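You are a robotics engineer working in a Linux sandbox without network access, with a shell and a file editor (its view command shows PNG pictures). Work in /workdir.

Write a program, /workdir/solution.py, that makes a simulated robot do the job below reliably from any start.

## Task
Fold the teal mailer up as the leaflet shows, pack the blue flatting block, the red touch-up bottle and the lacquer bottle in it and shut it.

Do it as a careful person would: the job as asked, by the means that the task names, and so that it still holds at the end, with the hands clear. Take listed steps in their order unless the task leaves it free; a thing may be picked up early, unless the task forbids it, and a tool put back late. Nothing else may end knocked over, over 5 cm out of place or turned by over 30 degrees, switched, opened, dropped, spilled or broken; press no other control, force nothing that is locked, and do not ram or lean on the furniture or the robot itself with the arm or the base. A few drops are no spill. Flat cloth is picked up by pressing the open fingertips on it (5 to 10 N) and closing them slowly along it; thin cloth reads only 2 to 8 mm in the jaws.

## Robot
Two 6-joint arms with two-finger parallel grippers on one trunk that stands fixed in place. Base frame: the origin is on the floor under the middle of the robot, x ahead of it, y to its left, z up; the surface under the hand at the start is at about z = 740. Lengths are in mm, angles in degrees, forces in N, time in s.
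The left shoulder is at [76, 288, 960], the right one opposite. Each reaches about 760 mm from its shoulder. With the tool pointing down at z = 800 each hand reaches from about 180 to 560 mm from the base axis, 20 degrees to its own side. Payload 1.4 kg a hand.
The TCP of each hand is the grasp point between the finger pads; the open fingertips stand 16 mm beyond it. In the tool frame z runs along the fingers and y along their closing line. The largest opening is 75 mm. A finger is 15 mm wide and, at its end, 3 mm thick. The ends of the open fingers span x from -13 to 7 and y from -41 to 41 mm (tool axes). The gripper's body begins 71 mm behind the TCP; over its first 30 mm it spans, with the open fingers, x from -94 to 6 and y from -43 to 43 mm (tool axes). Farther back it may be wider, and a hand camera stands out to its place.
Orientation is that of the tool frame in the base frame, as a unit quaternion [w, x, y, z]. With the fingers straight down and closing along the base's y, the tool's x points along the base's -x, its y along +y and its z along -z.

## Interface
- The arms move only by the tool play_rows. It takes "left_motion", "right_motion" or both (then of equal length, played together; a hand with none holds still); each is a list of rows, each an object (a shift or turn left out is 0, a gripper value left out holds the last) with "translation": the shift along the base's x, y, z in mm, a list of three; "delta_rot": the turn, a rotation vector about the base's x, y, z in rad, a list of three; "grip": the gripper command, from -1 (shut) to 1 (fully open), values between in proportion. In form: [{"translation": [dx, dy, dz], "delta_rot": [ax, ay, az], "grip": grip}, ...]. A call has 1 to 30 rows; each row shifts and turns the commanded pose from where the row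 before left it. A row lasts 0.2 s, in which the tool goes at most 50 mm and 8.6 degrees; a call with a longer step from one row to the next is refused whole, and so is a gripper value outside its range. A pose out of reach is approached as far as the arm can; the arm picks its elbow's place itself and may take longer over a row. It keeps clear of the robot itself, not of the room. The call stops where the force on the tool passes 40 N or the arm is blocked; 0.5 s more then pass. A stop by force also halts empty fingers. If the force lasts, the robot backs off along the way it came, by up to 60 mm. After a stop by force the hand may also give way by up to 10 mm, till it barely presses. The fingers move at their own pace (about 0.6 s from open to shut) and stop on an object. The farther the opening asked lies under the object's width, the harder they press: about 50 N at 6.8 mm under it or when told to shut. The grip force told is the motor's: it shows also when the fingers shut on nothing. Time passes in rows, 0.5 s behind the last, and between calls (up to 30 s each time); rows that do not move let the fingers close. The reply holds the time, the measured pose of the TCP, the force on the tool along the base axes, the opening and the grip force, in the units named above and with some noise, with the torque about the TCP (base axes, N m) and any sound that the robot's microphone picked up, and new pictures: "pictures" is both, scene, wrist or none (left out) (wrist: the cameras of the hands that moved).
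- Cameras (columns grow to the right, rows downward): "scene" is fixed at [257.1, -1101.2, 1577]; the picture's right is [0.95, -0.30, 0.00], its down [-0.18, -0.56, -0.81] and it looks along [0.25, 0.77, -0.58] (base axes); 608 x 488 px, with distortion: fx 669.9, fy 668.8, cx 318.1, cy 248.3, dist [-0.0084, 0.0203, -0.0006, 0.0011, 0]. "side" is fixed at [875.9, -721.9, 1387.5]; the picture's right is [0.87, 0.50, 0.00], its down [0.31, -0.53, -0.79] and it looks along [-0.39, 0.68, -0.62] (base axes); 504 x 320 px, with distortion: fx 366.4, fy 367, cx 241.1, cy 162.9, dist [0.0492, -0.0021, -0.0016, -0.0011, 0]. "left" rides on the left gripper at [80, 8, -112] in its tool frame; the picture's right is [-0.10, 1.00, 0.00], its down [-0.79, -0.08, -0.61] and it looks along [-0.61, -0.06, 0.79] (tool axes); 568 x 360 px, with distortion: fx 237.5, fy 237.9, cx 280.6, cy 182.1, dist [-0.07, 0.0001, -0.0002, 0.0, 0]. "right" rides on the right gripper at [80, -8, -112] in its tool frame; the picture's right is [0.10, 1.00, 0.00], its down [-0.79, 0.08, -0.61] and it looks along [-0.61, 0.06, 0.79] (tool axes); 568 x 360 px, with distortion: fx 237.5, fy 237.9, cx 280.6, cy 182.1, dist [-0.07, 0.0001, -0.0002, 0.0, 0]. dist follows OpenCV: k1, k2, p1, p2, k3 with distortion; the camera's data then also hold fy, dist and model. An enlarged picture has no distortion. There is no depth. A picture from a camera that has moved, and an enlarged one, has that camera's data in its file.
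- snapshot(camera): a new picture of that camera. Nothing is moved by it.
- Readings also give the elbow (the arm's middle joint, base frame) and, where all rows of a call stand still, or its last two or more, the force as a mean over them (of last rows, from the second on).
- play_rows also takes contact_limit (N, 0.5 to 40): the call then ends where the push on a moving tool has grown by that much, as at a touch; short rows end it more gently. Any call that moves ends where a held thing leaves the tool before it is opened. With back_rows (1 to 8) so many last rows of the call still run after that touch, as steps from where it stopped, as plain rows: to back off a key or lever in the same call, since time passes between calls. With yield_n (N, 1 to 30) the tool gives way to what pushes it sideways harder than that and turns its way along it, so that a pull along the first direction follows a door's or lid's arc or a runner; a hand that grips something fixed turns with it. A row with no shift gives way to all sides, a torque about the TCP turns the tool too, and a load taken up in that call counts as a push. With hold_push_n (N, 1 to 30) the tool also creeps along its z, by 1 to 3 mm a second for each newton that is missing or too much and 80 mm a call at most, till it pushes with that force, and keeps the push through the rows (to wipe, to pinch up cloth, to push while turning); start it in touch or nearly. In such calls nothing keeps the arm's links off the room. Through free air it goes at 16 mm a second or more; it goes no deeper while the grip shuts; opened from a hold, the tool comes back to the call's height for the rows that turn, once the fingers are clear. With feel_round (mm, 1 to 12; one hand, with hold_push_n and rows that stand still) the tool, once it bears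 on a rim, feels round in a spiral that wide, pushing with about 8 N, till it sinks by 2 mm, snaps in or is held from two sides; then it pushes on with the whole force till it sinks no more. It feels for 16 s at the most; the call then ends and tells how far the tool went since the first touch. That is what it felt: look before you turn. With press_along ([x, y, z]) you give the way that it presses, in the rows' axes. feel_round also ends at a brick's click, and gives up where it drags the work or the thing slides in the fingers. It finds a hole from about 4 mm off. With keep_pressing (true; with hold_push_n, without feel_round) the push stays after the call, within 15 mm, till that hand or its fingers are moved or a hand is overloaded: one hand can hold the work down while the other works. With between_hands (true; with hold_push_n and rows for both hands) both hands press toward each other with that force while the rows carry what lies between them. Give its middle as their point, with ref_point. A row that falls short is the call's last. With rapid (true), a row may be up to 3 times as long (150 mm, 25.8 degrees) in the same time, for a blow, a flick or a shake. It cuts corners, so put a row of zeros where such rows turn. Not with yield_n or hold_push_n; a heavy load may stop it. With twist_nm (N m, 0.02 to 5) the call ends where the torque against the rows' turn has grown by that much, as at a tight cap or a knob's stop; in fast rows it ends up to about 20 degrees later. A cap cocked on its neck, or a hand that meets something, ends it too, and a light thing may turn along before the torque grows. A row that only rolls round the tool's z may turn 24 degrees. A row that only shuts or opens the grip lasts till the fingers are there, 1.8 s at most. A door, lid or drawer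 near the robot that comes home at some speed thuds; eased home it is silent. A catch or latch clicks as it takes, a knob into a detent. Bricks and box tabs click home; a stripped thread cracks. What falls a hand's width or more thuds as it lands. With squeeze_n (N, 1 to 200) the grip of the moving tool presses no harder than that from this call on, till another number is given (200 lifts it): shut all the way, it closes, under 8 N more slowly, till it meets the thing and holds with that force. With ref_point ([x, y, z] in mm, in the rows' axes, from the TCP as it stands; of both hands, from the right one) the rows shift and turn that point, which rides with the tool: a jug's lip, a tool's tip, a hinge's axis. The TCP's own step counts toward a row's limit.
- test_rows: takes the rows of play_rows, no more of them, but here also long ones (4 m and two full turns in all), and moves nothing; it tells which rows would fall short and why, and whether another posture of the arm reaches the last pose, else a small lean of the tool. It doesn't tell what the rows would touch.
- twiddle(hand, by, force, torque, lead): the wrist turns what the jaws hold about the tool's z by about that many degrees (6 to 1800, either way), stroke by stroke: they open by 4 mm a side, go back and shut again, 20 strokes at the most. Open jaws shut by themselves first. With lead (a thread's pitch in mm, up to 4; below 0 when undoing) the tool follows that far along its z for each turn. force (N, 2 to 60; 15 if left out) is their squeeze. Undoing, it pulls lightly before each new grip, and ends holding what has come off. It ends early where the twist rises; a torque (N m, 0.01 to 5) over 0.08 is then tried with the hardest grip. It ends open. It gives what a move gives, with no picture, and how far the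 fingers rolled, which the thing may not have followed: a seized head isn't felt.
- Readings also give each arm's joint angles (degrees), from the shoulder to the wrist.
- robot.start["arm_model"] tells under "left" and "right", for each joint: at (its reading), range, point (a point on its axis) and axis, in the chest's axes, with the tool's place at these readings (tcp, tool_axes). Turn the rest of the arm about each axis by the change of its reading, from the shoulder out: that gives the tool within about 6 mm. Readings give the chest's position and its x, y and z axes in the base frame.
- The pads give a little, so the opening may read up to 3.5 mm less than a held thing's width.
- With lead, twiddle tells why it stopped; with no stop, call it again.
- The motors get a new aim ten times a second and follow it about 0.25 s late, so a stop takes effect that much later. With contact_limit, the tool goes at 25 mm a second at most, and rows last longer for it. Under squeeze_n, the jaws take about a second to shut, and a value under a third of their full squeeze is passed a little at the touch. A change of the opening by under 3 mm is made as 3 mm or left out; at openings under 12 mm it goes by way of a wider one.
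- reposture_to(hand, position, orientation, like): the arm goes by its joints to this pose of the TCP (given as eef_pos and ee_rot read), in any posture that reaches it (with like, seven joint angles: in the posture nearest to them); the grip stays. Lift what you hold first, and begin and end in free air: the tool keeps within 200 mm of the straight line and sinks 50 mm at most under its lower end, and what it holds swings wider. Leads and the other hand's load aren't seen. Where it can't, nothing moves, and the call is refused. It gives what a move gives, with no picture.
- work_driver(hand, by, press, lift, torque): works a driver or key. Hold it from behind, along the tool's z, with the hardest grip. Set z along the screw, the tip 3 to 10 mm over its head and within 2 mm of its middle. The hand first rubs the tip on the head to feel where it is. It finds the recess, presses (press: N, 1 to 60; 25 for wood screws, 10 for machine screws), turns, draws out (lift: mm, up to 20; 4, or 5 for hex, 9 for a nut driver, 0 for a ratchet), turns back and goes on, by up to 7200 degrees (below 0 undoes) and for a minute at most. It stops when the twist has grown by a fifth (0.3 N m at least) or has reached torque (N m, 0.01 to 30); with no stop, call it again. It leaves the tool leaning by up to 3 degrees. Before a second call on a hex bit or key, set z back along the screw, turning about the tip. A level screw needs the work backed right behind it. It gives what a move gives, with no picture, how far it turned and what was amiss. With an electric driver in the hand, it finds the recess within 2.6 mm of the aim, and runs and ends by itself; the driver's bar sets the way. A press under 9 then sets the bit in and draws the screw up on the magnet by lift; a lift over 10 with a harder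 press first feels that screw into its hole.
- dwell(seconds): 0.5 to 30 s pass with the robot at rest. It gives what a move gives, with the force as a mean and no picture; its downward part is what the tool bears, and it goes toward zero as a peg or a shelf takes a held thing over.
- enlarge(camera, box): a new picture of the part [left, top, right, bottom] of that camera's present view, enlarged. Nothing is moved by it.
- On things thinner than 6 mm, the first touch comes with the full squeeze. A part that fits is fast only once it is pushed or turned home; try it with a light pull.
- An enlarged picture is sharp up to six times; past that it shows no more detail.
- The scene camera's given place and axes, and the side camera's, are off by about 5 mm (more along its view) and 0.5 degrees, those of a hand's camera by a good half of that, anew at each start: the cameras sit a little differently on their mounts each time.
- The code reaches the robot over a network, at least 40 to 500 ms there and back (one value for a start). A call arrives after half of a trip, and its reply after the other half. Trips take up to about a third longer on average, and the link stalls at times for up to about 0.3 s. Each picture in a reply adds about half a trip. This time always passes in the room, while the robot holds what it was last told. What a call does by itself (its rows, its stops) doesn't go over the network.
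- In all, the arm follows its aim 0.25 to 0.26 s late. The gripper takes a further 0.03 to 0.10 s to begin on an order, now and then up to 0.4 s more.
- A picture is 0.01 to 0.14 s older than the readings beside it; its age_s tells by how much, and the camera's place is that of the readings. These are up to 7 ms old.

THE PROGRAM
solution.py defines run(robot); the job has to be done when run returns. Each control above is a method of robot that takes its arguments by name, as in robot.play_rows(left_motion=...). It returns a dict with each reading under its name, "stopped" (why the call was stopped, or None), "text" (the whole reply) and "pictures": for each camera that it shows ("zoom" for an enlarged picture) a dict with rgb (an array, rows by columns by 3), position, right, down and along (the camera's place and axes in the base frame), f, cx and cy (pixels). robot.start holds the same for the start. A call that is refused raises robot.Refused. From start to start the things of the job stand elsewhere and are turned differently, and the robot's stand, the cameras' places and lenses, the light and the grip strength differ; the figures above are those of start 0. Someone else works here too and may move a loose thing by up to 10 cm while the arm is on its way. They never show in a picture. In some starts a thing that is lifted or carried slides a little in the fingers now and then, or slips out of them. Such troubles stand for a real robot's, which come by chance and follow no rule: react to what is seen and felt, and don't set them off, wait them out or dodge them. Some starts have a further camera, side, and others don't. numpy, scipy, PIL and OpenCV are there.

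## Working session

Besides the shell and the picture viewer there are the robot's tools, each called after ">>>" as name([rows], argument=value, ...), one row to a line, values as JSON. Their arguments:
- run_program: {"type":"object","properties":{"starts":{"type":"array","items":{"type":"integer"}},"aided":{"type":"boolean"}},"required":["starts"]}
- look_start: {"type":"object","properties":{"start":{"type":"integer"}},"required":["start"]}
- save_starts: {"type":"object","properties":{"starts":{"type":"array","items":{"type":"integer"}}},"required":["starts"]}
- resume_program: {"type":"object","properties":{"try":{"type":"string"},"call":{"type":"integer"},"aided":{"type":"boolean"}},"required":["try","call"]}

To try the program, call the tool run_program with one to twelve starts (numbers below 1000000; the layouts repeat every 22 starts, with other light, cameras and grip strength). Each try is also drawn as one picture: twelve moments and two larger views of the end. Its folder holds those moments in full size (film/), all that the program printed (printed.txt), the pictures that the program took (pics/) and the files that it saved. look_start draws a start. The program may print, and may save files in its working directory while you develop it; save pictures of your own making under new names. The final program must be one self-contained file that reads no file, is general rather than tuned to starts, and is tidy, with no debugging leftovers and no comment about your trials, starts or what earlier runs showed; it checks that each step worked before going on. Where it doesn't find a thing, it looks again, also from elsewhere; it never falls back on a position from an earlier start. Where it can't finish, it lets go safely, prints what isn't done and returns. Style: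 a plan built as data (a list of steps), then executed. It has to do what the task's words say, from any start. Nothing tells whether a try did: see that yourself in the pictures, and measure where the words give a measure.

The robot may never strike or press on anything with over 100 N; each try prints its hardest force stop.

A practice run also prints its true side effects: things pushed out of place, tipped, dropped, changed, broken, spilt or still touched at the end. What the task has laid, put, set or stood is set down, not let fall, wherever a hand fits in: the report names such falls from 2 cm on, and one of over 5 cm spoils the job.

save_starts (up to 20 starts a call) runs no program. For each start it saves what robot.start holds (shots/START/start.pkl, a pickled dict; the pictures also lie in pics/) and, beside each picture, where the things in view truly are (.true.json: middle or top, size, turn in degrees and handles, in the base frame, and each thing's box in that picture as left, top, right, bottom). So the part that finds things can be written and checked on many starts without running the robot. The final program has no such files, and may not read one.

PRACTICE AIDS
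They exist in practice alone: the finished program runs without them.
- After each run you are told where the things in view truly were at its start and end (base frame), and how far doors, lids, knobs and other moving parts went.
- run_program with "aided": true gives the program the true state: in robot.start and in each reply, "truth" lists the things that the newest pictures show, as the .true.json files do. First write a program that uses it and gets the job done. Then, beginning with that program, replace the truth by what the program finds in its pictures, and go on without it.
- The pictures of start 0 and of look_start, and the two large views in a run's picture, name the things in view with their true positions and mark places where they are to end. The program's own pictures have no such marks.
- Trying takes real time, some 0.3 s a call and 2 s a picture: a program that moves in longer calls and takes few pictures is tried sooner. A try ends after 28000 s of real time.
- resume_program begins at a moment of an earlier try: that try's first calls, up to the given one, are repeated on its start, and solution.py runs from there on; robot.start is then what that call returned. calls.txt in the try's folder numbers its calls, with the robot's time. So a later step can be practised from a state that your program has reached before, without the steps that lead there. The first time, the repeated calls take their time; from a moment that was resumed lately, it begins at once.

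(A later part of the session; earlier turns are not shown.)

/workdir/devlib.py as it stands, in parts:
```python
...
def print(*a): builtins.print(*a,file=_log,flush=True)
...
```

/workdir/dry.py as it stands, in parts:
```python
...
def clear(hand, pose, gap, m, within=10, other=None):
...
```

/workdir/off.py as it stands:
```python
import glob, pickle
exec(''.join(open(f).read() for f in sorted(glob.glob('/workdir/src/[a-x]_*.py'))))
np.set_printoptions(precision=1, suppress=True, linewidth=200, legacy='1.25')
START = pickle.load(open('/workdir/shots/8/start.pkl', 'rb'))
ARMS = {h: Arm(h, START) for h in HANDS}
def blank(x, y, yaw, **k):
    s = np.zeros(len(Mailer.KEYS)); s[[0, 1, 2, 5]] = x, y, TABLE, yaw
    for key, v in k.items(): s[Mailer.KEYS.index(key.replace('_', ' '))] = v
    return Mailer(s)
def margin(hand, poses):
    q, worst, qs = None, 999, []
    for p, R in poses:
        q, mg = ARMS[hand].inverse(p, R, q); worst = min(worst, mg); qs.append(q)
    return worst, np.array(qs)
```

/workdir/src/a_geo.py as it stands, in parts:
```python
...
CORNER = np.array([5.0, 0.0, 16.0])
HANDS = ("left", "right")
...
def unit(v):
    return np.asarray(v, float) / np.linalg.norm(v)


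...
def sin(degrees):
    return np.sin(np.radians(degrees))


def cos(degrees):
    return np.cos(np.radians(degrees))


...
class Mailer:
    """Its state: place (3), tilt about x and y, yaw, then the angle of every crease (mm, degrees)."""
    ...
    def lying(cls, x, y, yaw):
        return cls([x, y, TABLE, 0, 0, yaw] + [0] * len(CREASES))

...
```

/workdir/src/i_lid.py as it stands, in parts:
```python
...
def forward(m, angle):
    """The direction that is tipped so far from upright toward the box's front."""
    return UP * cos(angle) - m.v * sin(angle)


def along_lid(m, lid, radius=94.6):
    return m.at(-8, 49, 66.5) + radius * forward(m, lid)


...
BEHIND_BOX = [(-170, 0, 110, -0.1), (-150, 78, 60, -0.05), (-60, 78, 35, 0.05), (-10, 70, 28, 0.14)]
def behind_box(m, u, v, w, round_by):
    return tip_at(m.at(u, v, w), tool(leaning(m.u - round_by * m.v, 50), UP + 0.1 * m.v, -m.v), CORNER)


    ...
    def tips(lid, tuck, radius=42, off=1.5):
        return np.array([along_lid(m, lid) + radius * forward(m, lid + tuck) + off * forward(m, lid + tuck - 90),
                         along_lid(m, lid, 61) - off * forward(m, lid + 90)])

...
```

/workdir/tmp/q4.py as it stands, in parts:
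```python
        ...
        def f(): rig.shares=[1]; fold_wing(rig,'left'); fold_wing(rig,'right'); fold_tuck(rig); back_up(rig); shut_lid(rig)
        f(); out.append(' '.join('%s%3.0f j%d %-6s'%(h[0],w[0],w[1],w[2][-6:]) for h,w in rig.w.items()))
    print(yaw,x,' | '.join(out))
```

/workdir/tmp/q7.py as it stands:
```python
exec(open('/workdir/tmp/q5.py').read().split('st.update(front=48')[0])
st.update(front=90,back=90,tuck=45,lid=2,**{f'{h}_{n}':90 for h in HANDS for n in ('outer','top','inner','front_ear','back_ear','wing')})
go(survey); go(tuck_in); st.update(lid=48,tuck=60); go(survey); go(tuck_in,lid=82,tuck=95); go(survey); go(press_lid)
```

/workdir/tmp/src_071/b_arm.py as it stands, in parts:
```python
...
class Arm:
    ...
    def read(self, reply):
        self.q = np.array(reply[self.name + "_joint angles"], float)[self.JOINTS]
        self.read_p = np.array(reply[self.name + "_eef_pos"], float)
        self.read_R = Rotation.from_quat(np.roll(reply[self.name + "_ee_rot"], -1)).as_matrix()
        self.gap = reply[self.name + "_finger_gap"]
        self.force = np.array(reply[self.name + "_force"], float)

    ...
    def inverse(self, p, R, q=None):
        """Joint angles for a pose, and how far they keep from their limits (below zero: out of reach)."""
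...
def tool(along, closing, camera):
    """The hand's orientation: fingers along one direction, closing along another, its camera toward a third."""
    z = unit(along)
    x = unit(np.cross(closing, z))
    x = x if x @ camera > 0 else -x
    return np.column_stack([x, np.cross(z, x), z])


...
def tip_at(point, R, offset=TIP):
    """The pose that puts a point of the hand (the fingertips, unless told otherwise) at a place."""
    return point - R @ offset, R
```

```bash
cd /workdir; cat src/f_steps.py
```

```text
# ---------------------------------------------------------------- steps
AHEAD = vec(1, 0, 0)
TOWARD_ROBOT = -AHEAD
NO_PUSH = np.zeros(3)
OVERHANG = 36


def rest_pose(hand):
    return vec(290, 330 * OUTWARD[hand], 960), tool(-UP, vec(0, 1, 0), TOWARD_ROBOT)


def reaching(arm, point, tilt, roll=0):
    """Fingers leaning away from the arm's base, the camera on the near side unless rolled."""
    out = unit([*(point - arm.base)[:2], 0])
    return tool(leaning(out, tilt), np.cross(UP, out), -out - UP) @ turn(UP, roll * OUTWARD[arm.name])


def steepest(arm, point, roll=0):
    """Fingertips at a point, leaning no more than the reach asks for."""
    for tilt in range(0, 61, 4):
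        pose = tip_at(point, reaching(arm, point, tilt, roll))
        if arm.inverse(*pose)[1] > 12:
            return pose
    raise Trouble(f"the {arm.name} hand cannot reach {point.round()}")


def watching(arm, target, distance, tilt, roll, clear=0):
    """A pose from which the hand's camera looks at a target, tipped up by some degrees to keep the fingers clear of it."""
    R = reaching(arm, target, tilt + clear, roll)
    return target - R @ (vec(80, 0, -112) + distance * vec(-sin(38 - clear), 0, cos(38 - clear))), R


def rest(rig, *hands):
    hands = hands or HANDS
    paths = {}
    for hand in hands:
        p, R = rig.arms[hand].aim
        paths[hand] = rig.line(hand, [(vec(p[0], p[1], max(p[2], 880)), R), rest_pose(hand)])
    rig.play(paths)
    for hand in hands:
        rig.recover(hand)


def find_blank(rig):
    """Look from the resting place, and from others if the blank is not seen well enough from there."""
    rest(rig)
    for x, y in [(None, None)] + LOOKOUTS:
        views = [rig.picture(hand) if x is None else look_out(rig, hand, x, max(y, 200)) for hand in HANDS]
        m, share = match_blank(views + [rig.picture("scene")])
        note("blank", m.state[[0, 1, 5]], share, truth_of("teal mailer"))
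        if share > 0.65:
            rig.known.suppose({"x": (m["x"], 15), "y": (m["y"], 15), "z": (TABLE, 0), "yaw": (m["yaw"], 3)})
            rig.look("scene", tries=40)
            return
    raise Trouble("the blank is nowhere to be seen")


def calibrate(rig):
    """Look at the flat blank from several sides, which tells how the arms' readings are off."""
    first = rig.edge is None
    rig.known.doubt_cameras()
    moved(rig, 10)
    rest(rig)
    rig.look("scene")
    for hand in HANDS:
        arm, count, shares = rig.arms[hand], 0, []
        rest(rig, OTHER[hand])
        for tilt, roll in ((0, 0), (20, 0), (15, 70), (35, 60), (15, -60)):
            for distance in (260, 320, 380, 440):
                p, R = watching(arm, rig.mailer.at(0, 40), distance, tilt, roll)
                if p[2] > TABLE + 85 and arm.inverse(p, R)[1] > 8:
                    rig.move(hand, (p, R), gap=75)
                    if first and count < 3:
                        rig.known.fit_fingertips(rig.picture(hand))
                    rig.look(hand, tries=80 if first and count < 3 else 0)
                    shares.append(rig.shares[0])
                    count += 1
                    break
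        note(hand, shares, rig.mailer.state[[0, 1, 5]], truth_of("teal mailer"))
    rest(rig)
    rig.look("scene")
    note("scene", rig.shares, rig.known.x[36:42], rig.known.x[:6], rig.known.x[18:24])
    rig.known.trust_cameras()


def edge_profile(view, xs):
    """For each x, along how much of that line the picture shows the bench beginning."""
    pixels = view.project(bench_grid(np.r_[xs[0] - vec(3, 2, 1), xs, xs[-1] + vec(1, 2, 3)], np.arange(-380, 500, 4)))
    colour = np.log(view.sample(view.image, pixels) + 15)
    usable = view.shows(pixels) & (view.sample(cv2.dilate(view.teal, np.ones((5, 5))), pixels) < 0.04)
    usable = usable[:, 6:] & usable[:, :-6] & (view.sample(view.colours["bench"], pixels)[:, 6:] > 0.5)
    change = cv2.blur(colour[:, 6:] - colour[:, :-6], (1, 7))
    change = np.linalg.norm(change, axis=2) + 2 * np.abs(change[..., 0] - change[..., 2])
    return np.convolve((change / (change + 0.3) * ramp(change, 0.08, 0.2) * usable).mean(0), np.ones(5) / 5, "same")


def find_bench_edge(rig):
    """The bench's front edge is the line that three cameras agree on. A look from right above it tells it exactly."""
    xs = np.arange(170, min(400, rig.mailer.at(0, BALANCE.imag)[0]))
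    profiles = [edge_profile(rig.picture(name), xs) for name in ("scene", *HANDS)]
    agreed = sum(np.sqrt(np.convolve(profile, np.hanning(19), "same")) for profile in profiles)
    rough = xs[agreed.argmax()]
    rig.move("left", (vec(rough + 30, 90, 900), tool(-UP, AHEAD, vec(0, 1, 0))))
    near = rough + np.arange(-14, 15)
    close = edge_profile(rig.picture("left"), near)
    rig.edge = float(near[close.argmax()])
    note("edge", rig.edge, close.max(), rough, agreed.max(), agreed[np.abs(xs - rough) > 20].max(), [(xs[p.argmax()], p.max()) for p in profiles])
    rest(rig, "left")


def fingertip_at(arm, point):
    """Shut fingertips at a point, leaning no more than the reach asks for."""
    tilt = np.clip((np.linalg.norm((point - arm.base)[:2]) - 450) / 4, 0, 48)
    return tip_at(point, reaching(arm, point, tilt), CORNER)


def settle(rig, hand, goal, axes=(1, 1, 1), offset=TIP, within=2.0, tries=3, step=8):
    """The soft arm stops short: ask for more till a point of the hand is at its goal."""
    for _ in range(tries):
        miss = (goal - rig.arms[hand].tip(offset)) * axes
        if np.linalg.norm(miss) < within:
            break
        rig.shift(hand, miss * min(1, 20 / np.linalg.norm(miss)), step=step)


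def sweep(rig, hand, against, facing, angles, force, most=25.0):
    """Push a panel round its crease, asking for more wherever the fingertips lag behind the arc."""
    arm, extra = rig.arms[hand], np.zeros(3)
    for angle in angles:
        p, R = against(angle)
        for _ in range(3):
            rig.move(hand, (p + extra, R), step=6, push=force * facing(angle))
            lag = p + R @ TIP - arm.tip()
            extra = np.clip(limited(extra + 0.7 * lag, most), vec(-most, -most, -6), most)
            if np.linalg.norm(lag) < (3 if angle == angles[-1] else 7):
                break


def press_on(rig, hand, point, R, force=12, gap=0, hover=60):
    rig.move(hand, tip_at(point + hover * UP, R), gap=gap)
    rig.recover(hand)
    rig.move(hand, tip_at(point + 10 * UP, R), step=20)
    rig.move(hand, tip_at(point, R), step=4)
    rig.bear(hand, -force * UP, 6)


def lift_off(rig, hand, height=80):
    p, R = rig.arms[hand].pose()
    rig.move(hand, (p + 3 * UP, R), (p + 8 * UP, R), push=NO_PUSH)
    rig.shift(hand, (height - 8) * UP)


BALANCE = 55j
HULL = np.array([s * u + 1j * v for s in (-1, 1) for u, v in ((82, -114), (126, -100), (220, -44), (220, 44), (129, 182), (60, 262))])
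PUSHES = [(s * u + 1j * v, s * du + 1j * dv) for s in (-1, 1) for u, v, du, dv in (
    (45, -114, 0, 1), (126.5, -80, -1, 0), (190, -45, 0, 1), (219.5, 22, -1, 0), (219.5, -22, -1, 0), (190, 45, 0, -1),
    (129.5, 168, -1, 0), (105, 191, -0.34, -0.94), (69.4, 232, -1, 0), (25, 267, 0, -1))]


def spin(degrees):
    return np.exp(1j * np.radians(degrees))


def off_the_blank(u, v):
    """How far points lie outside the flat blank."""
    return np.minimum.reduce([np.maximum(np.abs(u) - half, np.abs(v - middle) - depth)
                              for half, middle, depth in ((220, 0, 50), (130, 44, 158), (70, 238, 29))])


def pushed(rig, middle, yaw, steps=26):
    """What pushing on an edge would do to the flat blank, 10 mm a step. Places on the bench are complex numbers here.

    For each push and step: where the fingertip is, the blank's middle and yaw, and the hand that can do it.
    """
    lever = np.repeat([point - BALANCE for point, _ in PUSHES], 3)
    normal = np.repeat([way for _, way in PUSHES], 3)
    way = 10 * normal * np.tile(spin(vec(-20, 0, 20)), len(PUSHES))
    rate = np.degrees((np.conj(lever) * way).imag / (135 ** 2 + np.abs(lever) ** 2))
    yaws = yaw + rate[:, None] * np.arange(steps + 1)
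    contact = middle + spin(yaw) * lever[:, None] + np.cumsum(spin(yaws) * way[:, None], 1) - spin(yaw) * way[:, None]
    finger = contact - 6 * spin(yaws) * normal[:, None]
    finger[:, 0] -= 18 * spin(yaw) * normal
    middles = contact - spin(yaws) * lever[:, None]
    far = np.array([np.maximum.accumulate(np.abs(finger - complex(*rig.arms[hand].base[:2])), 1) for hand in HANDS])
    hull = middles[..., None] + spin(yaws)[..., None] * (HULL - BALANCE)
    outside = np.maximum.reduce([170 - hull.real, hull.real - rig.edge - 460, np.abs(hull.imag) - 300]).max(2).clip(0)
    worse = np.maximum.accumulate((outside - outside[:, :1]).clip(0), 1)
    possible = (far.min(0) < 620) & (np.minimum.accumulate(finger.real, 1) > rig.edge + 18)
    for thing in rig.things:
        place = complex(*thing.p[:2])
        local = (place - middles) / spin(yaws) + BALANCE
        pushed_along = (20 + thing.size[0] / 2 - off_the_blank(local.real, local.imag)).clip(0)
        worse += np.maximum.accumulate((pushed_along - pushed_along[:, :1]).clip(0), 1)
        possible &= np.minimum.accumulate(np.abs(finger - place), 1) > 60
    effort = np.where(possible, 2 * worse + 0.4 * np.arange(steps + 1) + 0.1 * (far.min(0) - 500).clip(0), np.inf)
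    return finger, middles, yaws, far.argmin(0), effort


def turn_blank(rig):
    """Push the flat blank round till its front faces the robot, a little way in from the edge of the bench."""
    goal = rig.edge + 114 + 55 + 35

    def miss(middle, yaw):
        return 2.5 * np.abs(wrap(yaw + 90)) + np.abs(middle - goal)

    for _ in range(12):
        m = rig.mailer
        middle = complex(*m.at(0, BALANCE.imag)[:2])
        if abs(wrap(m["yaw"] + 90)) < 14 and -25 < (middle - goal).real < 70 and abs(middle.imag) < 50:
            return
        finger, middles, yaws, hands, effort = pushed(rig, middle, m["yaw"])
        now = miss(middles, yaws) + effort
        choices = []
        for push in np.argsort(now[:, 2:].min(1))[:30]:
            for n in {2 + now[push, 2:].argmin(), 8, 16}:
                after = pushed(rig, middles[push, n], yaws[push, n])
                then = (miss(*after[1:3]) + after[4]).min() + effort[push, n]
                choices.append((then + 0.4 * now[push, n], push, n))
        _, push, n = min(choices)
        hand = HANDS[hands[push, n]]
        arm, path = rig.arms[hand], [vec(z.real, z.imag, TABLE) for z in finger[push, :n + 1]]
        origin = middles[push, n] - spin(yaws[push, n]) * BALANCE
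        note("stroke", hand, m.local(path[0]), path[0], path[-1], vec(origin.real, origin.imag, wrap(yaws[push, n])))
        rest(rig, OTHER[hand])
        touch_down(rig, {hand: path[0]})
        rig.move(hand, *[fingertip_at(arm, point - 4 * UP) for point in path[1:]], step=15)
        lift_off(rig, hand, 150)
        for key, value, spread in (("x", origin.real, 8 + n), ("y", origin.imag, 8 + n), ("yaw", yaws[push, n], 3 + n / 2)):
            rig.known.expect(key, value, spread)
        rig.look("left", "right", "scene", tries=60)
    raise Trouble("the blank would not turn to face the robot")


def touch_down(rig, points):
    for height, step in ((60, 35), (10, 20), (-4, 4)):
        rig.play({hand: rig.line(hand, [fingertip_at(rig.arms[hand], point + height * UP)], step)
                  for hand, point in points.items()}, dict.fromkeys(points, 0))


def overhang_front(rig):
    """Both hands push on the side walls' far edges till the front wall stands out over the edge of the bench."""
    for _ in range(3):
        m = rig.mailer
        overhang = rig.edge - m.at(-45, -114)[0]
        note("overhang", overhang, m.state[[0, 1, 5]])
        if abs(overhang - OVERHANG) < 9 and abs(wrap(m["yaw"] + 90)) < 4:
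            return
        starts = {hand: m.at(-185 * OUTWARD[hand], 45 + 24) for hand in HANDS}
        ends = {hand: vec(rig.edge - OVERHANG + 4 + 114 + 45, m["y"] + 185 * OUTWARD[hand], TABLE) for hand in HANDS}
        touch_down(rig, starts)
        level = max(min(point[0] for point in starts.values()), ends["left"][0])
        for x in (level, ends["left"][0]):
            rig.play({h: rig.line(h, [fingertip_at(rig.arms[h], vec(x + 2, ends[h][1], TABLE - 4))], 8) for h in HANDS})
        for hand in HANDS:
            settle(rig, hand, ends[hand], (1, 0, 0), vec(8, 0, 16), within=1.5)
        rig.play({h: rig.line(h, [(rig.arms[h].pose()[0] + by, rig.arms[h].aim[1]) for by in (vec(8, 0, 6), vec(-60, 0, 140))]) for h in HANDS})
        for key, value, spread in (("x", rig.edge - OVERHANG + 114, 6), ("y", m["y"], 15), ("yaw", -90, 3)):
            rig.known.expect(key, value, spread)
        rig.look("left", "right", "scene", tries=30)
    raise Trouble("the blank would not slide to the edge of the bench")


def lower_tip(R, gap):
    """The inner corner of the lower fingertip, in the tool's axes."""
    return vec(0, -np.sign(R[2, 1]) * gap / 2, 16)
```

```bash
cd /workdir; cat tmp/q5.py tmp/q6.py; cat ed.py; cat sh st; diff tmp/src_071/i_lid.py src/i_lid.py
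```

```text
exec(open('/workdir/dry.py').read())
FAIL_ONCE=[]
def keep(*a): pass
def truth_of(n): return ''
import io,contextlib,re,sys
class Last(dict):
    def __missing__(s,k): return 0
X,Y,YAW=map(float,sys.argv[1:4]); PAT=sys.argv[4] if len(sys.argv)>4 else 'lump|pitch|body|HAND|cam|rail'
st={}
rig=Fake(blank(X,Y,YAW)); rig.edge=250; rig.holder=None; rig.locked=set(); rig.things=make_things(); rig.clicks=0; rig.robot=type('R',(),{'last':Last()})()
for t,p in zip(rig.things,((590,-335,750),(450,440,760),(560,490,760))): t.p=vec(*p)
def go(f,*a,**new):
    rig.known.x[60:]=blank(X,Y,YAW,**st).state; b=io.StringIO()
    with contextlib.redirect_stdout(b):
        try: f(rig,*a)
        except Trouble as e: pass
    r={}
    for l in b.getvalue().split('\n'):
        if ' mg' not in l: continue
        mg=float(l.split(' mg')[1][:3]); h=l[25]; sub=l[:24].strip().split('>')[-1]
        if mg<8: r[h+':'+sub+':mg']=min(mg,r.get(h+':'+sub+':mg',99))
        for k,v in re.findall(r'(\S+)=(\S+)',l):
            if re.search(PAT,k): r[h+':'+sub[:5]+':'+k]=min(float(v),r.get(h+':'+sub[:5]+':'+k,99))
    print(f.__name__,a,' '.join('%s=%d'%kv for kv in r.items())); st.update(new)
st.update(front=48,back=48); go(survey); go(fold_front,front=83); go(press_back,back=88)
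for h in HANDS:
    go(hold_front,OTHER[h],front=90)
    for w in ('front','back'): go(fold_ear,h,w,**{f'{h}_{w}_ear':88})
for h in HANDS[::-1]:
    go(hold_front,OTHER[h]); go(right_back,h,back=90); go(raise_side,h); go(lock_side,h,**{f'{h}_{n}':90 for n in ('outer','top','inner')}); go(let_go); go(seat_side,h)
for h in HANDS: go(hold_front,OTHER[h]); go(fold_wing,h,**{f'{h}_wing':90})
go(let_go); go(fold_tuck,tuck=45); go(back_up); go(shut_lid)
exec(open('/workdir/dry.py').read())
A=ARMS['right']
print(A.limits.T)
def span(m,tips,lean):
    closing = unit(tips[0] - tips[1])
    R = tool(np.cross(m.u, closing) * cos(lean) - m.u * sin(lean), closing, m.u)
    return tip_at(tips.mean(0), R, CORNER)
for x,y in ((385,0),(400,-10),(420,-30)):
  m=Mailer.lying(x,y,-93)
  for lean in (25,40,55,70):
    out=[]
    for lid,tuck,rn,rf in ((4,45,44,60),(7,65,44,60),(10,80,44,60),(12,92,44,60),(18,105,44,60),(30,118,44,60),(55,122,44,60),(70,112,28,60)):
        near=along_lid(m,lid)+rn*forward(m,lid+tuck)+1.5*forward(m,lid+tuck-90); far=along_lid(m,lid,rf)-1.5*forward(m,lid+90)
        q,mg=A.inverse(*span(m,np.array([near,far]),lean)); j=np.minimum(q-A.limits[:,0],A.limits[:,1]-q).argmin()
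        out.append('%4.0f j%d'%(mg,j))
    print(x,lean,' '.join(out))
def sub(f,a,b,n=1):
    f='/workdir/src/'+f; s=open(f).read(); assert a in s,(f,a[:60]); open(f,'w').write(s.replace(a,b) if n==0 else s.replace(a,b,n))
def fn(f,name,new):
    """replace a top-level function"""
    import re
    f='/workdir/src/'+f; s=open(f).read()
    m=re.search(r'^def %s\(.*?(?=^\S|\Z)'%name,s,re.S|re.M) if 0 else None
    L=s.split('\n'); i=next(k for k,l in enumerate(L) if l.startswith('def %s('%name))
    j=next((k for k in range(i+1,len(L)) if L[k] and not L[k][0].isspace()),len(L))
    open(f,'w').write('\n'.join(L[:i]+(new.strip('\n').split('\n')+['',''] if new.strip() else [])+L[j:]))
#!/bin/bash
# sh run pattern lines : tidy log excerpt
grep -A${3:-30} -m${M:-1} -F -e "$2" /workdir/runs/$1/log.txt | grep -v "! moved" | sed -E "s/ (LFE|LBE|LO|LT|LI|RFE|RBE|RO|RT|RI)=(8[5-9]|9[0-5])\b//g; s/740. +-?0. +-?0. //; s/\.0([], ])/\1/g; s/, 74[12]\]/]/; s/ t0//; s/; the commanded pose.*//" | cut -c1-${W:-240}
#!/bin/bash
# st n: one line per run
date +%T; for d in $(ls -d /workdir/runs/*|tail -${1:-4}); do echo "$(basename $d): $(grep '== \(step\|end\)' $d/log.txt | tail -1) | $(grep FAILED $d/log.txt | cut -c1-400)"; done
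67c67
<     """The right hand's pose and opening that put its fingertips at two points."""
---
>     """The right hand's pose and opening that put its fingertips at two points, coming in from the side."""
69,80c69,70
<     R = tool(np.cross(m.u, closing) * cos(25) - m.u * sin(25), closing, m.u)
<     return tip_at(tips.mean(0), R, CORNER), np.linalg.norm(tips[0] - tips[1])
< 
< 
< def straddle(rig, stages):
<     """Lower the open right hand to the first pair of fingertip places, then take it through the others."""
<     m = rig.mailer
<     (p, R), gap = spanning(m, stages[0])
<     rig.move("right", (p + 42 * UP - 60 * m.v + 70 * m.u, R), (p + 42 * UP + 30 * m.u, R), (p + 30 * UP, R), gap=gap)
<     settle(rig, "right", p + 22 * UP, offset=np.zeros(3))
<     trace(rig, "right", [[spanning(m, tips) for tips in np.linspace(a, b, 5)[1:]]
<                          for a, b in zip([stages[0] + 22 * UP, *stages], stages)])
---
>     R = tool(np.cross(m.u, closing) * cos(62) - m.u * sin(62), closing, m.u)
>     return tip_at(tips.mean(0) + 25 * m.u, R, CORNER), np.linalg.norm(tips[0] - tips[1])
101,102c91,96
< def shut_lid(rig):
<     """Straddle the tuck's crease, which bends the flap right in, and bring the lid down like that."""
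---
> def tuck_in(rig):
>     """Straddle the tuck's crease and squeeze, which bends the flap right in, and bring the lid down like that."""
>     m, arm = rig.mailer, rig.arms["right"]
>     if m["lid"] > 70:
>         return
>     back_up(rig)
105,109c99,123
<     def on_tuck(lid, tuck, radius):
<         return along_lid(m, lid) + radius * forward(m, lid + tuck) + 1.5 * forward(m, lid + tuck - 90)
< 
<     def on_lid(lid, radius=56):
<         return along_lid(m, lid, radius) - 1.5 * forward(m, lid + 90)
---
>     def tips(lid, tuck, radius=42, off=1.5):
>         return np.array([along_lid(m, lid) + radius * forward(m, lid + tuck) + off * forward(m, lid + tuck - 90),
>                          along_lid(m, lid, 61) - off * forward(m, lid + 90)])
> 
>     first, bent = min(m["lid"], 46), max(45, m["tuck"])
>     stages = [tips(m["lid"], bent)]
>     stages += [tips(max(first, lid), tuck) for lid, tuck in ((6, 66), (12, 86), (20, 104), (30, 117), (43, 121), (55, 121)) if tuck > bent]
>     stages += [tips(63, 118, 36), tips(72, 110, 24), np.array([m.at(-8, -62, 80), tips(84, 0)[1]])]
>     (p, R), gap = spanning(m, stages[0])
>     out = np.cross(unit(stages[0][0] - stages[0][1]), m.u)
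>     rig.move("right", (p + 40 * out + 110 * m.u + 60 * UP, R), (p + 25 * out + 80 * m.u, R), (p + 14 * out, R), gap=gap)
>     settle(rig, "right", p + 12 * out, offset=np.zeros(3))
>     extra = np.zeros(3)
>     for a, b in zip([stages[0] + 12 * out, *stages], stages):
>         leg = [spanning(m, between) for between in np.linspace(a, b, 5)[1:]]
>         (p, R), _ = leg[-1]
>         rig.play({"right": [(p + extra, R) for (p, R), _ in leg]}, {"right": [gap for _, gap in leg]}, sliding=True)
>         lag = p + R @ TIP - arm.tip()
>         extra = limited(extra + 0.7 * lag, 16)
>         note("lag", lag @ m.R, arm.gap, arm.force @ m.R), peek(rig, "scene")
>     rig.wait(12)
>     rig.move("right", raised(arm.pose(), 10), raised(arm.pose(), 70), step=15)
>     rig.move("left", *[behind_box(m, *place) for place in BEHIND_BOX[::-1]], step=15)
>     moved(rig, 8, lid=(80, 8), tuck=(95, 6), left_wing=(90, 2), right_wing=(90, 2))
>     survey(rig)
111,112d124
<     def level(near):
<         return near, near + (53 - m.local(near)[1]) * m.v
114,120c126,133
<     stages = [level(on_tuck(m["lid"] - 2, m["tuck"], 40)), level(on_tuck(2, 72, 42)), (on_tuck(8, 97, 45), on_lid(8, 84))]
<     stages += [(on_tuck(lid, tuck, near), on_lid(lid, far)) for lid, tuck, near, far in (
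<         (22, 110, 46, 68), (37, 115, 46, 60), (50, 118, 46, 57), (60, 118, 40, 56), (70, 112, 28, 56))]
<     stages += [(m.at(-8, v, w), on_lid(lid)) for lid, v, w in ((78, -56, 74), (85, -68, 72), (91, -72, 68))]
<     straddle(rig, np.array(stages))
<     rig.bear("right", -8 * UP)
<     rig.wait(20)
---
> def press_lid(rig):
>     """Press the lid right down near its front, and hold it there till its crease has set."""
>     m = rig.mailer
>     stand_by(rig, "left")
>     press_on(rig, "right", m.on("lid", 0, 190, -CARD), tool(leaning(m.v, 8), m.v, m.u), 4, hover=40)
>     rig.move("right", tip_at(m.at(0, -28, 66), rig.arms["right"].aim[1]), push=-10 * UP, step=3)
>     note(m.local(rig.arms["right"].tip()), rig.arms["right"].force), peek(rig, "scene")
>     rig.wait(25)
122,123c135
<     rig.move("left", *[behind_box(m, *place) for place in BEHIND_BOX[::-1]], step=15)
<     moved(rig, 5, lid=(88, 6), tuck=(90, 3), left_wing=(90, 2), right_wing=(90, 2))
---
>     moved(rig, 4, lid=(90, 6), tuck=(90, 2))
125d136
<     peek(rig, "scene")
```

```bash
cd /workdir; for s in 14 17 9; do echo "--- $s"; W=200 ./sh 071_start$s "== step 18" 50; done; cat dry.py
```

```text
--- 14
== step 18 shut the lid call 616
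-- back_up [] 616
[-9.4 51.3 30.2]
look 622 [0.69 0.57] [422.6 -21.9 -88.5] front=90 back=90 lid=-2 tuck=50 LW=87 RW=94 | true [428, -16] y-88 back=90 front=90 LW=89
-- shut_lid [] 622
lag [ 0. -1.9 4.7] 25.0
peek 626 [427, -16] y-88 back=90 front=90 LW=89 tuck=49
lag [ 0.6 -4. -5.3] 46.9
peek 628 [427, -16] y-88 back=90 front=90 LW=89 lid=6 tuck=59
lag [ 0.8 0.2 -8.1] 46.9
peek 630 [427, -16] y-88 back=91 front=90 LW=89 lid=13 RW=95 tuck=84
lag [0.5 6.1 2.8] 47.1
peek 632 [428, -16] y-88 back=91 front=90 LW=89 lid=26 RW=95 tuck=110
lag [ 2. -9.3 -3.3] 47.1
peek 634 [428, -16] y-88 back=91 front=90 LW=89 lid=25 RW=95 tuck=128
lag [ 4.9 -12.2 -9.4] 45.7
peek 636 [427, -16] y-88 back=91 front=90 LW=89 lid=30 RW=95 tuck=133
# 637 stopped in row 4 (right hand): the held thing left the tool
lag [ 6.7 -16.2 -18.5] 41.8
peek 638 [423, -15, 743] y-88 t1 back=91 front=90 LW=89 lid=30 RW=95 tuck=142
# 639 stopped in row 4 (right hand): the held thing left the tool
lag [ 9.3 -20.7 -23.1] 40.6
peek 640 [419, -12, 743] y-88 t1 back=91 front=90 LW=89 lid=27 RW=95 tuck=142
lag [ 9.8 -16.5 -7.5] 50.3
peek 642 [406, -14] y-88 back=91 front=90 LW=89 lid=22 RW=95 tuck=130
lag [ 9.1 -17. -13.2] 61.2
peek 644 [404, -14] y-88 back=91 front=90 LW=89 lid=17 RW=95 tuck=110
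lag [ 9.1 -18.6 -18.1] 64.4
peek 646 [404, -14] y-88 back=91 front=90 LW=89 lid=16 RW=95 tuck=101
look 656 [0.86 0.78 0.60] [376.7 -34.1 -96. ] front=90 back=90 lid=17 tuck=77 LW=89 RW=91 | true [383, -28] y-95 LW=89 lid=16 RW=95 tuck=76
peek 657 [383, -28] y-95 LW=89 lid=16 RW=95 tuck=76
FAILED 657 [check] Trouble('the lid stands at 17 degrees') 
look 669 [0.74 0.90 0.59] [377. -33.9 -96.3] front=90 back=90 lid=17 tuck=77 LW=89 RW=92 | true [383, -28] y-95 LW=89 lid=16 RW=95 tuck=76
-- back_up [] 669
[-10. 51.1 28.9]
look 675 [0.89 0.42] [376.7 -33.7 -96.2] front=90 back=90 lid=16 tuck=77 LW=89 RW=93 | true [382, -28] y-95 back=90 front=90 LW=89 lid=16
--- 17
== step 18 shut the lid call 704
-- back_up [] 704
[-8.4 53.6 29.6]
look 710 [0.78 0.73] [376.8 -3.5 -91. ] front=90 back=90 lid=3 tuck=44 LW=91 RW=90 | true [372, -5] y-90 back=90 front=90 LW=92
-- shut_lid [] 710
lag [-0. 0.5 -2.6] 33.9
peek 716 [372, -5] y-90 back=90 front=90 LW=92 lid=2 tuck=47
lag [ 0.7 -1.2 -5. ] 46.8
peek 718 [372, -5] y-90 back=90 front=90 LW=92 lid=6 tuck=62
lag [ 0.7 0.3 -3.7] 46.8
peek 720 [372, -5] y-90 back=91 front=90 LW=92 lid=12 RW=95 tuck=88
lag [ 0.6 1.7 -0.8] 47.1
peek 722 [372, -5] y-90 back=91 front=90 LW=92 lid=28 RW=95 tuck=103
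lag [ 2.3 -3.3 -2.7] 47.1
peek 724 [372, -5] y-90 back=91 front=90 LW=92 lid=35 RW=95 tuck=116
lag [ 2.1 -2.7 -1.3] 46.5
peek 726 [372, -5] y-90 back=91 front=90 LW=92 lid=49 RW=95 tuck=119
lag [ 2.8 -4.4 -6.4] 42.9
peek 728 [371, -5] y-90 back=91 front=90 LW=92 lid=53 RW=95 tuck=122
# 729 stopped in row 4 (right hand): the held thing left the tool
lag [ 3.7 -5.6 -7.6] 42.3
peek 730 [373, -4] y-91 back=91 front=90 LW=92 lid=62 RW=95 tuck=114
lag [ 5.1 -11. 5. ] 50.7
peek 732 [372, -3] y-91 back=90 front=88 LW=92 lid=80 RW=95 tuck=98
lag [ 1.6 -4.3 1.9] 60.9
peek 734 [353, -6] y-90 back=90 front=88 LW=92 lid=82 RW=95 tuck=96
lag [ 1.9 -4.2 -2.3] 63.9
peek 736 [351, -6] y-89 back=90 front=88 LW=92 lid=83 RW=95 tuck=95
look 746 [0.53 0.64 0.05] [356.8 -15.3 -87.5] front=90 back=90 lid=104 tuck=90 LW=90 RW=90 | true [343, -11] y-87 LW=92 lid=83 RW=95 tuck=95
peek 747 [343, -11] y-87 LW=92 lid=83 RW=95 tuck=95
== end 19 call 748
--- 9
== step 18 shut the lid call 589
-- back_up [] 589
[-11.5 51.3 26. ]
look 596 [0.58 0.64] [410.9 -7.6 -93.4] front=90 back=90 tuck=46 LW=90 RW=90 | true [411, -17] y-94 back=90 front=90 LW=90
-- shut_lid [] 596
lag [ 2. -0.9 1. ] 30.1
peek 601 [411, -17] y-94 back=90 front=90 LW=90 tuck=47
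lag [ 1. -3.8 -6. ] 47.0
peek 603 [411, -17] y-94 back=90 front=90 LW=90 lid=6 tuck=57
lag [ 0.9 0.7 -7.8] 47.0
peek 605 [411, -17] y-94 back=91 front=90 LW=90 lid=14 RW=93 tuck=84
lag [-0.5 10.3 5.5] 47.0
peek 607 [411, -17] y-94 back=91 front=90 LW=90 lid=38 RW=93 tuck=101
lag [-0.1 6.9 6.4] 47.2
peek 609 [411, -17] y-94 back=91 front=90 LW=90 lid=53 RW=93 tuck=106
lag [1.1 1.8 7.5] 47.2
peek 611 [413, -16] y-94 back=91 front=90 LW=90 lid=64 RW=93 tuck=112
lag [ 0.5 -1.2 -1.2] 44.3
peek 613 [413, -17] y-93 back=91 front=90 LW=90 lid=64 RW=93 tuck=114
lag [ 0.7 -7. -10.7] 41.0
peek 615 [414, -17] y-93 back=91 front=90 LW=90 lid=60 RW=93 tuck=116
lag [ 3.2 -15. -9.7] 50.6
peek 617 [414, -16] y-93 back=90 front=90 LW=90 lid=65 RW=93 tuck=106
lag [ 4.7 -12.6 -4.9] 61.8
peek 619 [414, -16] y-93 back=91 front=90 LW=90 lid=76 RW=93 tuck=101
lag [ 3.3 -8. -2.3] 65.0
peek 621 [410, -17] y-93 back=91 front=89 LW=90 lid=86 RW=93 tuck=94
look 630 [0.44 0.59 0.70] [409.9 -8.8 -92.3] front=90 back=90 lid=96 tuck=90 LW=90 RW=90 | true [409, -18] y-93 LW=90 lid=92 RW=93
peek 631 [409, -18] y-93 LW=90 lid=92 RW=93
== end 19 call 632
"""offline dry run: from dry import *; rig=fake(blank(...)); step(rig) -> prints reach margin + clearances per move"""
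exec(open('/workdir/off.py').read())
import traceback, sys
from scipy.spatial import cKDTree
def note(*a): pass
def peek(*a, **k): pass
def _box(lo, hi, d=7):
    g = np.stack(np.meshgrid(*[np.linspace(a, b, max(2, int(abs(b - a) / d) + 2)) for a, b in zip(lo, hi)]), -1).reshape(-1, 3)
    return g[np.any(np.isclose(g, lo) | np.isclose(g, hi), 1)]
def _cyl(r, z0, z1): return np.array([(-44 + r * cos(a), r * sin(a), z) for a in range(0, 360, 15) for z in np.arange(z0, z1, -8)])
def cloud(hand, gap):
    tip, fin = [], []
    for z in np.arange(16, -72, -3.):
        s = (16 - z) / 87; x0 = -9 - 85 * (0.6 * s + 0.4 * s * s); t = 3 + 22 * s
        for x in np.linspace(x0, 6, int((6 - x0) / 5) + 2):
            for y in (gap / 2, gap / 2 + t):
                (tip if z > 0 else fin).extend([(x, y, z), (x, -y, z)])
    cy = 8 * OUTWARD[hand]
    return {'tip': np.array(tip), 'fin': np.array(fin), 'rail': _box((-94, -43, -101), (6, 43, -71)), 'body': np.vstack([_cyl(30, -101, -198), _box((-94, -14, -128), (-72, 14, -101))]),
            'cam': np.vstack([_box((-14, cy - 7, -130), (70, cy + 7, -112)), _box((64, cy - 14, -130), (94, cy + 14, -98))])}
def panel_dist(frames, name, P):
    R, p = frames[name]; L = (P - p) @ R; a = PANELS[name][3]; b = np.roll(a, -1, 0)
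    t = np.clip((((L[:, None, :2] - a) * (b - a)).sum(2)) / ((b - a) ** 2).sum(1), 0, 1)
    e = np.linalg.norm(L[:, None, :2] - a - t[..., None] * (b - a), axis=2).min(1); ins = inside(a, L[:, :2])
    return np.hypot(np.where(ins, 0, e), L[:, 2] - 1.5).min() - 1.5
def ab(n): return ''.join(w[0] for w in n.split()).upper() if ' ' in n else n
def _tube(c, ax, r, a, b):
    e1 = unit(np.cross(ax, [.3, .5, .81])); e2 = np.cross(ax, e1)
    return np.array([c + ax * t + rr * (e1 * cos(k) + e2 * sin(k)) for k in range(0, 360, 20) for t, rr in [(t, r) for t in np.linspace(a, b, int(abs(b - a) / 10) + 2)] + [(t, f * r) for t in (a, b) for f in (.3, .65)]])
def wrist(hand, pose):
    arm = ARMS[hand]; q = arm.inverse(*pose)[0]; p, R, pts, ax = arm.forward(q); c4 = p + R @ vec(-44, 0, -166.3); c3 = pts[3] + ax[3] * ((c4 - pts[3]) @ ax[3]); c2 = pts[2] + ax[2] * ((c4 - pts[2]) @ ax[2])
    _, _, p0, a0 = arm.forward(arm.q0); sg = np.sign(a0[4] @ (arm.tcp - arm.base))
    return {'lump': _tube(c4, sg * ax[4], 34, 30, 96), 'pitch': np.vstack([_tube(c3, ax[3], 32, -37, 37), _tube(c3, unit(c2 - c3), 36, 30, 200)])}
def world(hand, pose, gap): return {k: c @ pose[1].T + pose[0] for k, c in cloud(hand, gap).items()} | wrist(hand, pose)
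def clear(hand, pose, gap, m, within=10, other=None):
    out = {}; fr = m.frames(); W = world(hand, pose, gap)
    for part, P in W.items():
        for name in NAMES:
            c = fr[name][0][:, :2] @ PANELS[name][3].mean(0) + fr[name][1]; near = P[np.linalg.norm(P - c, axis=1) < 115]
            if len(near):
                d = panel_dist(fr, name, near)
                if d < (within if part != 'tip' else 2): out[part + ':' + ab(name)] = d
        if part != 'tip' and P[:, 2].min() - TABLE < within: out[part + ':table'] = P[:, 2].min() - TABLE
        d = np.maximum(P[:, 0] - 163, P[:, 2] - 850).min()
        if d < 15: out[part + ':stand'] = d
    if other is not None:
        T = cKDTree(other)
        for part, P in W.items():
            d = T.query(P)[0].min()
            if d < 45: out[part + ':HAND'] = d
    return out
class Fake(Rig):
    def __init__(s, m):
        s.arms = {h: Arm(h, START) for h in HANDS}; s.known = Estimate(s.arms); s.known.x[60:] = m.state; s.stopped = None; s.edge = 250; s.shares = [1]; s.quiet = False
        for h in HANDS: s.set(h, rest_pose(h))
    def set(s, h, pose, gap=None):
        a = s.arms[h]; q, mg = a.inverse(*pose, a.q)
        if mg < -80: q2, mg2 = a.inverse(*pose); q, mg = (q2, mg2 - 0) if mg2 > 0 else (q, mg)
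        a.q = a.aim_q = q; a.aim = a.command = pose; a.read_p, a.read_R = pose
        if gap is not None: a.gap = max(gap, 2.1)
        return mg
    def play(s, paths, gaps=None, pushes=None, **k):
        where = [f for f in traceback.extract_stack() if f.name not in ('play', 'move', 'shift', 'grip', 'bear', '<module>')]
        src = '>'.join(f.name for f in where[-2:]); n = max(map(len, paths.values()))
        res = {h: [99, {}] for h in paths}
        for i in range(n):
            for h, path in paths.items():
                g = (gaps or {}).get(h); k = i * len(path) // n; g = g if g is None or np.isscalar(g) else g[k]
                res[h][0] = min(res[h][0], s.set(h, path[k], g))
                if not s.quiet and (i % 2 == 0 or i == n - 1):
                    o = s.arms[OTHER[h]]; O = np.vstack(list(world(o.name, o.aim, o.gap).values()))
                    for key, d in clear(h, path[k], s.arms[h].gap, s.mailer, other=O).items(): res[h][1][key] = min(d, res[h][1].get(key, 99))
        for h, (mg, c) in res.items():
            if not s.quiet and (c or mg < 10 or VERBOSE): print('%-24s %s mg%3.0f tip%s' % (src, h[0], mg, s.mailer.local(s.arms[h].tip()).round()), ' '.join('%s=%.0f' % kv for kv in c.items()))
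        return True
    def recover(s, h): pass
    def wait(s, t): pass
    def look(s, *a, **k): return []
VERBOSE = False
def fake(m): return Fake(m)
def show(name, m, hands, eyes=((0, -1, 0.25), (1, -0.05, 0.1), (0.01, -0.1, 1)), k=1.3):
    """hands: {hand: (pose, gap)}; orthographic sketches in the mailer's frame"""
    ims = []
    for e in eyes:
        e = unit(m.R @ vec(*e)); r = unit(np.cross(UP, e)); d = -np.cross(e, r); im = np.full((480, 600, 3), 255, np.uint8); c = m.at(0, 0, 90)
        px = lambda P: np.round(np.c_[(P - c) @ r, (P - c) @ d] * k + (300, 240)).astype(np.int32)
        for n, (R, p) in m.frames().items(): cv2.polylines(im, [px(PANELS[n][3] @ R[:, :2].T + p + 1.5 * R[:, 2])], True, (120, 120, 0), 1)
        for h, (pose, gap) in hands.items():
            for part, P in world(h, pose, gap).items():
                for x, y in px(P): cv2.circle(im, (int(x), int(y)), 0, (0, 0, 200) if h == 'right' else (200, 0, 0), -1)
        ims.append(im)
    cv2.imwrite(name, np.hstack(ims))
```

```bash
cd /workdir; cat > tmp/q6.py <<'E'
exec(open('/workdir/dry.py').read())
A=ARMS['right']
print(A.limits.T)
def span(m,tips,lean):
    closing = unit(tips[0] - tips[1])
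    R = tool(np.cross(m.u, closing) * cos(lean) - m.u * sin(lean), closing, m.u)
    return tip_at(tips.mean(0), R, CORNER)
for x,y,yaw in ((370,0,-86),(400,-10,-92),(428,-35,-97),(428,-35,-86)):
  m=Mailer.lying(x,y,yaw)
  for lean in (25,35,45,55,62):
    out=[]
    for lid,tuck,rf,off in ((2,45,95,22),(6,66,79,14),(12,86,61,7),(16,98,61,1.5),(32,124,61,1.5),(50,124,61,1.5),(64,124,61,1.5),(80,124,61,1.5)):
        near=along_lid(m,lid)+36*forward(m,lid+tuck)+1.5*forward(m,lid+tuck-90); far=along_lid(m,lid,rf)-off*forward(m,lid+90)
        P=span(m,np.array([near,far]),lean)
        q,mg=A.inverse(*P); j=np.minimum(q-A.limits[:,0],A.limits[:,1]-q).argmin()
        mm=blank(x,y,yaw,front=90,back=90,tuck=tuck,lid=lid,**{f'{h}_{n}':90 for h in HANDS for n in ('outer','top','inner','front_ear','back_ear','wing')})
        c={k:v for k,v in clear('right',P,np.linalg.norm(near-far),mm).items() if not k.startswith(('tip','fin:lid','fin:tuck'))}
        out.append('%3.0f j%d %s|'%(mg,j,' '.join('%s=%.0f'%kv for kv in c.items())))
    print(x,yaw,lean,' '.join(out))
L=ARMS['left']
for x,y,yaw in ((370,0,-86),(400,-10,-92),(428,-35,-97),(428,-35,-91),(428,-35,-86)):
  m=Mailer.lying(x,y,yaw); out=[]
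  for pl in BEHIND_BOX:
    q,mg=L.inverse(*behind_box(m,*pl)); out.append('%3.0f j%d'%(mg,np.minimum(q-L.limits[:,0],L.limits[:,1]-q).argmin()))
  print(x,yaw,out)
E
python tmp/q6.py
```

```text
[[-148.  -88.    2.  -88.    2. -118.]
 [ 173.  118.  175.   88.  178.  118.]]
370 -86 25 -90 j2 | -90 j3 | -90 j3 |   3 j3 |  54 j3 |  53 j2 |  40 j2 |  31 j2 fin:front=-1|
370 -86 35 -90 j3 | -10 j3 |   1 j3 |  17 j3 |  64 j4 |  46 j2 |  33 j2 |  25 j2 fin:front=-1|
370 -86 45   3 j3 |  11 j3 |  16 j3 |  30 j3 |  54 j4 |  39 j2 |  28 j2 |  13 j3 fin:front=-1|
370 -86 55  21 j3 |  27 j3 |  28 j4 |  31 j4 |  44 j4 |  35 j2 |  24 j2 fin:front=8|   3 j3 fin:front=-1|
370 -86 62  23 j4 |  23 j4 |  23 j4 |  25 j4 |  37 j4 rail:lid=9 rail:tuck=9|  32 j2 rail:lid=9 rail:tuck=9|  24 j2 fin:front=7 rail:lid=9 rail:tuck=9|  -3 j3 fin:front=-1 rail:lid=9 rail:tuck=9|
400 -92 25 -90 j2 | -90 j2 | -90 j3 |  -0 j3 |  53 j3 |  58 j2 |  45 j2 |  36 j2 fin:front=-1|
400 -92 35 -90 j3 | -90 j3 |  -1 j3 |  17 j3 |  64 j3 |  50 j2 |  37 j2 |  29 j3 fin:front=-1|
400 -92 45   4 j3 |  12 j3 |  18 j3 |  32 j3 |  56 j4 |  43 j2 |  31 j2 |  16 j3 fin:front=-1|
400 -92 55  25 j3 |  29 j4 |  28 j4 |  31 j4 |  47 j4 |  38 j2 |  28 j2 fin:front=8|   6 j3 fin:front=-1|
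400 -92 62  24 j4 |  24 j4 |  23 j4 |  26 j4 |  40 j4 rail:lid=9 rail:tuck=9|  35 j2 rail:lid=9 rail:tuck=9|  27 j2 fin:front=7 rail:lid=9 rail:tuck=9|  -0 j3 fin:front=-1 rail:lid=9 rail:tuck=9|
428 -97 25 -90 j2 | -90 j2 | -90 j2 |  -4 j3 |  53 j3 |  60 j2 |  47 j2 |  38 j2 fin:front=-1|
428 -97 35 -90 j3 | -90 j3 |  -5 j3 |  16 j3 |  64 j3 |  51 j2 |  39 j2 |  30 j3 fin:front=-1|
428 -97 45   2 j3 |  11 j3 |  18 j3 |  31 j3 |  56 j4 |  44 j2 |  33 j2 |  18 j3 fin:front=-1|
428 -97 55  25 j3 |  29 j4 |  29 j4 |  31 j4 |  47 j4 |  39 j2 |  29 j2 fin:front=8|   7 j3 fin:front=-1|
428 -97 62  24 j4 |  24 j4 |  24 j4 |  26 j4 |  40 j4 rail:lid=9 rail:tuck=9|  36 j2 rail:lid=9 rail:tuck=9|  28 j2 fin:front=7 rail:lid=9 rail:tuck=9|   1 j3 fin:front=-1 rail:lid=9 rail:tuck=9|
428 -86 25 -90 j2 | -90 j2 | -90 j2 | -90 j3 |  49 j3 |  58 j2 |  42 j2 |  31 j2 fin:front=-1|
428 -86 35 -90 j3 | -90 j3 | -90 j3 |  -4 j3 |  57 j3 |  52 j2 |  37 j2 |  26 j3 fin:front=-1|
428 -86 45 -90 j3 | -90 j3 | -90 j3 |  11 j3 |  50 j4 |  47 j2 |  33 j2 |  18 j3 fin:front=-1|
428 -86 55 -90 j2 |  -1 j3 |   7 j3 |  23 j3 |  39 j4 |  44 j2 |  32 j2 fin:front=8|  11 j3 fin:front=-1|
428 -86 62   5 j3 |  13 j3 |  19 j3 |  24 j4 |  32 j4 rail:lid=9 rail:tuck=9|  38 j4 rail:lid=9 rail:tuck=9|  32 j2 fin:front=7 rail:lid=9 rail:tuck=9|   8 j3 fin:front=-1 rail:lid=9 rail:tuck=9|
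370 -86 [' 38 j4', ' 38 j4', ' 40 j4', ' 40 j4']
400 -92 [' 38 j4', ' 38 j4', ' 39 j4', ' 39 j4']
428 -97 [' 38 j4', ' 24 j3', '-90 j2', '-90 j2']
428 -91 [' 39 j4', ' 38 j4', ' 39 j4', ' 34 j2']
428 -86 [' 39 j4', ' 39 j4', ' 40 j4', ' 41 j4']
```

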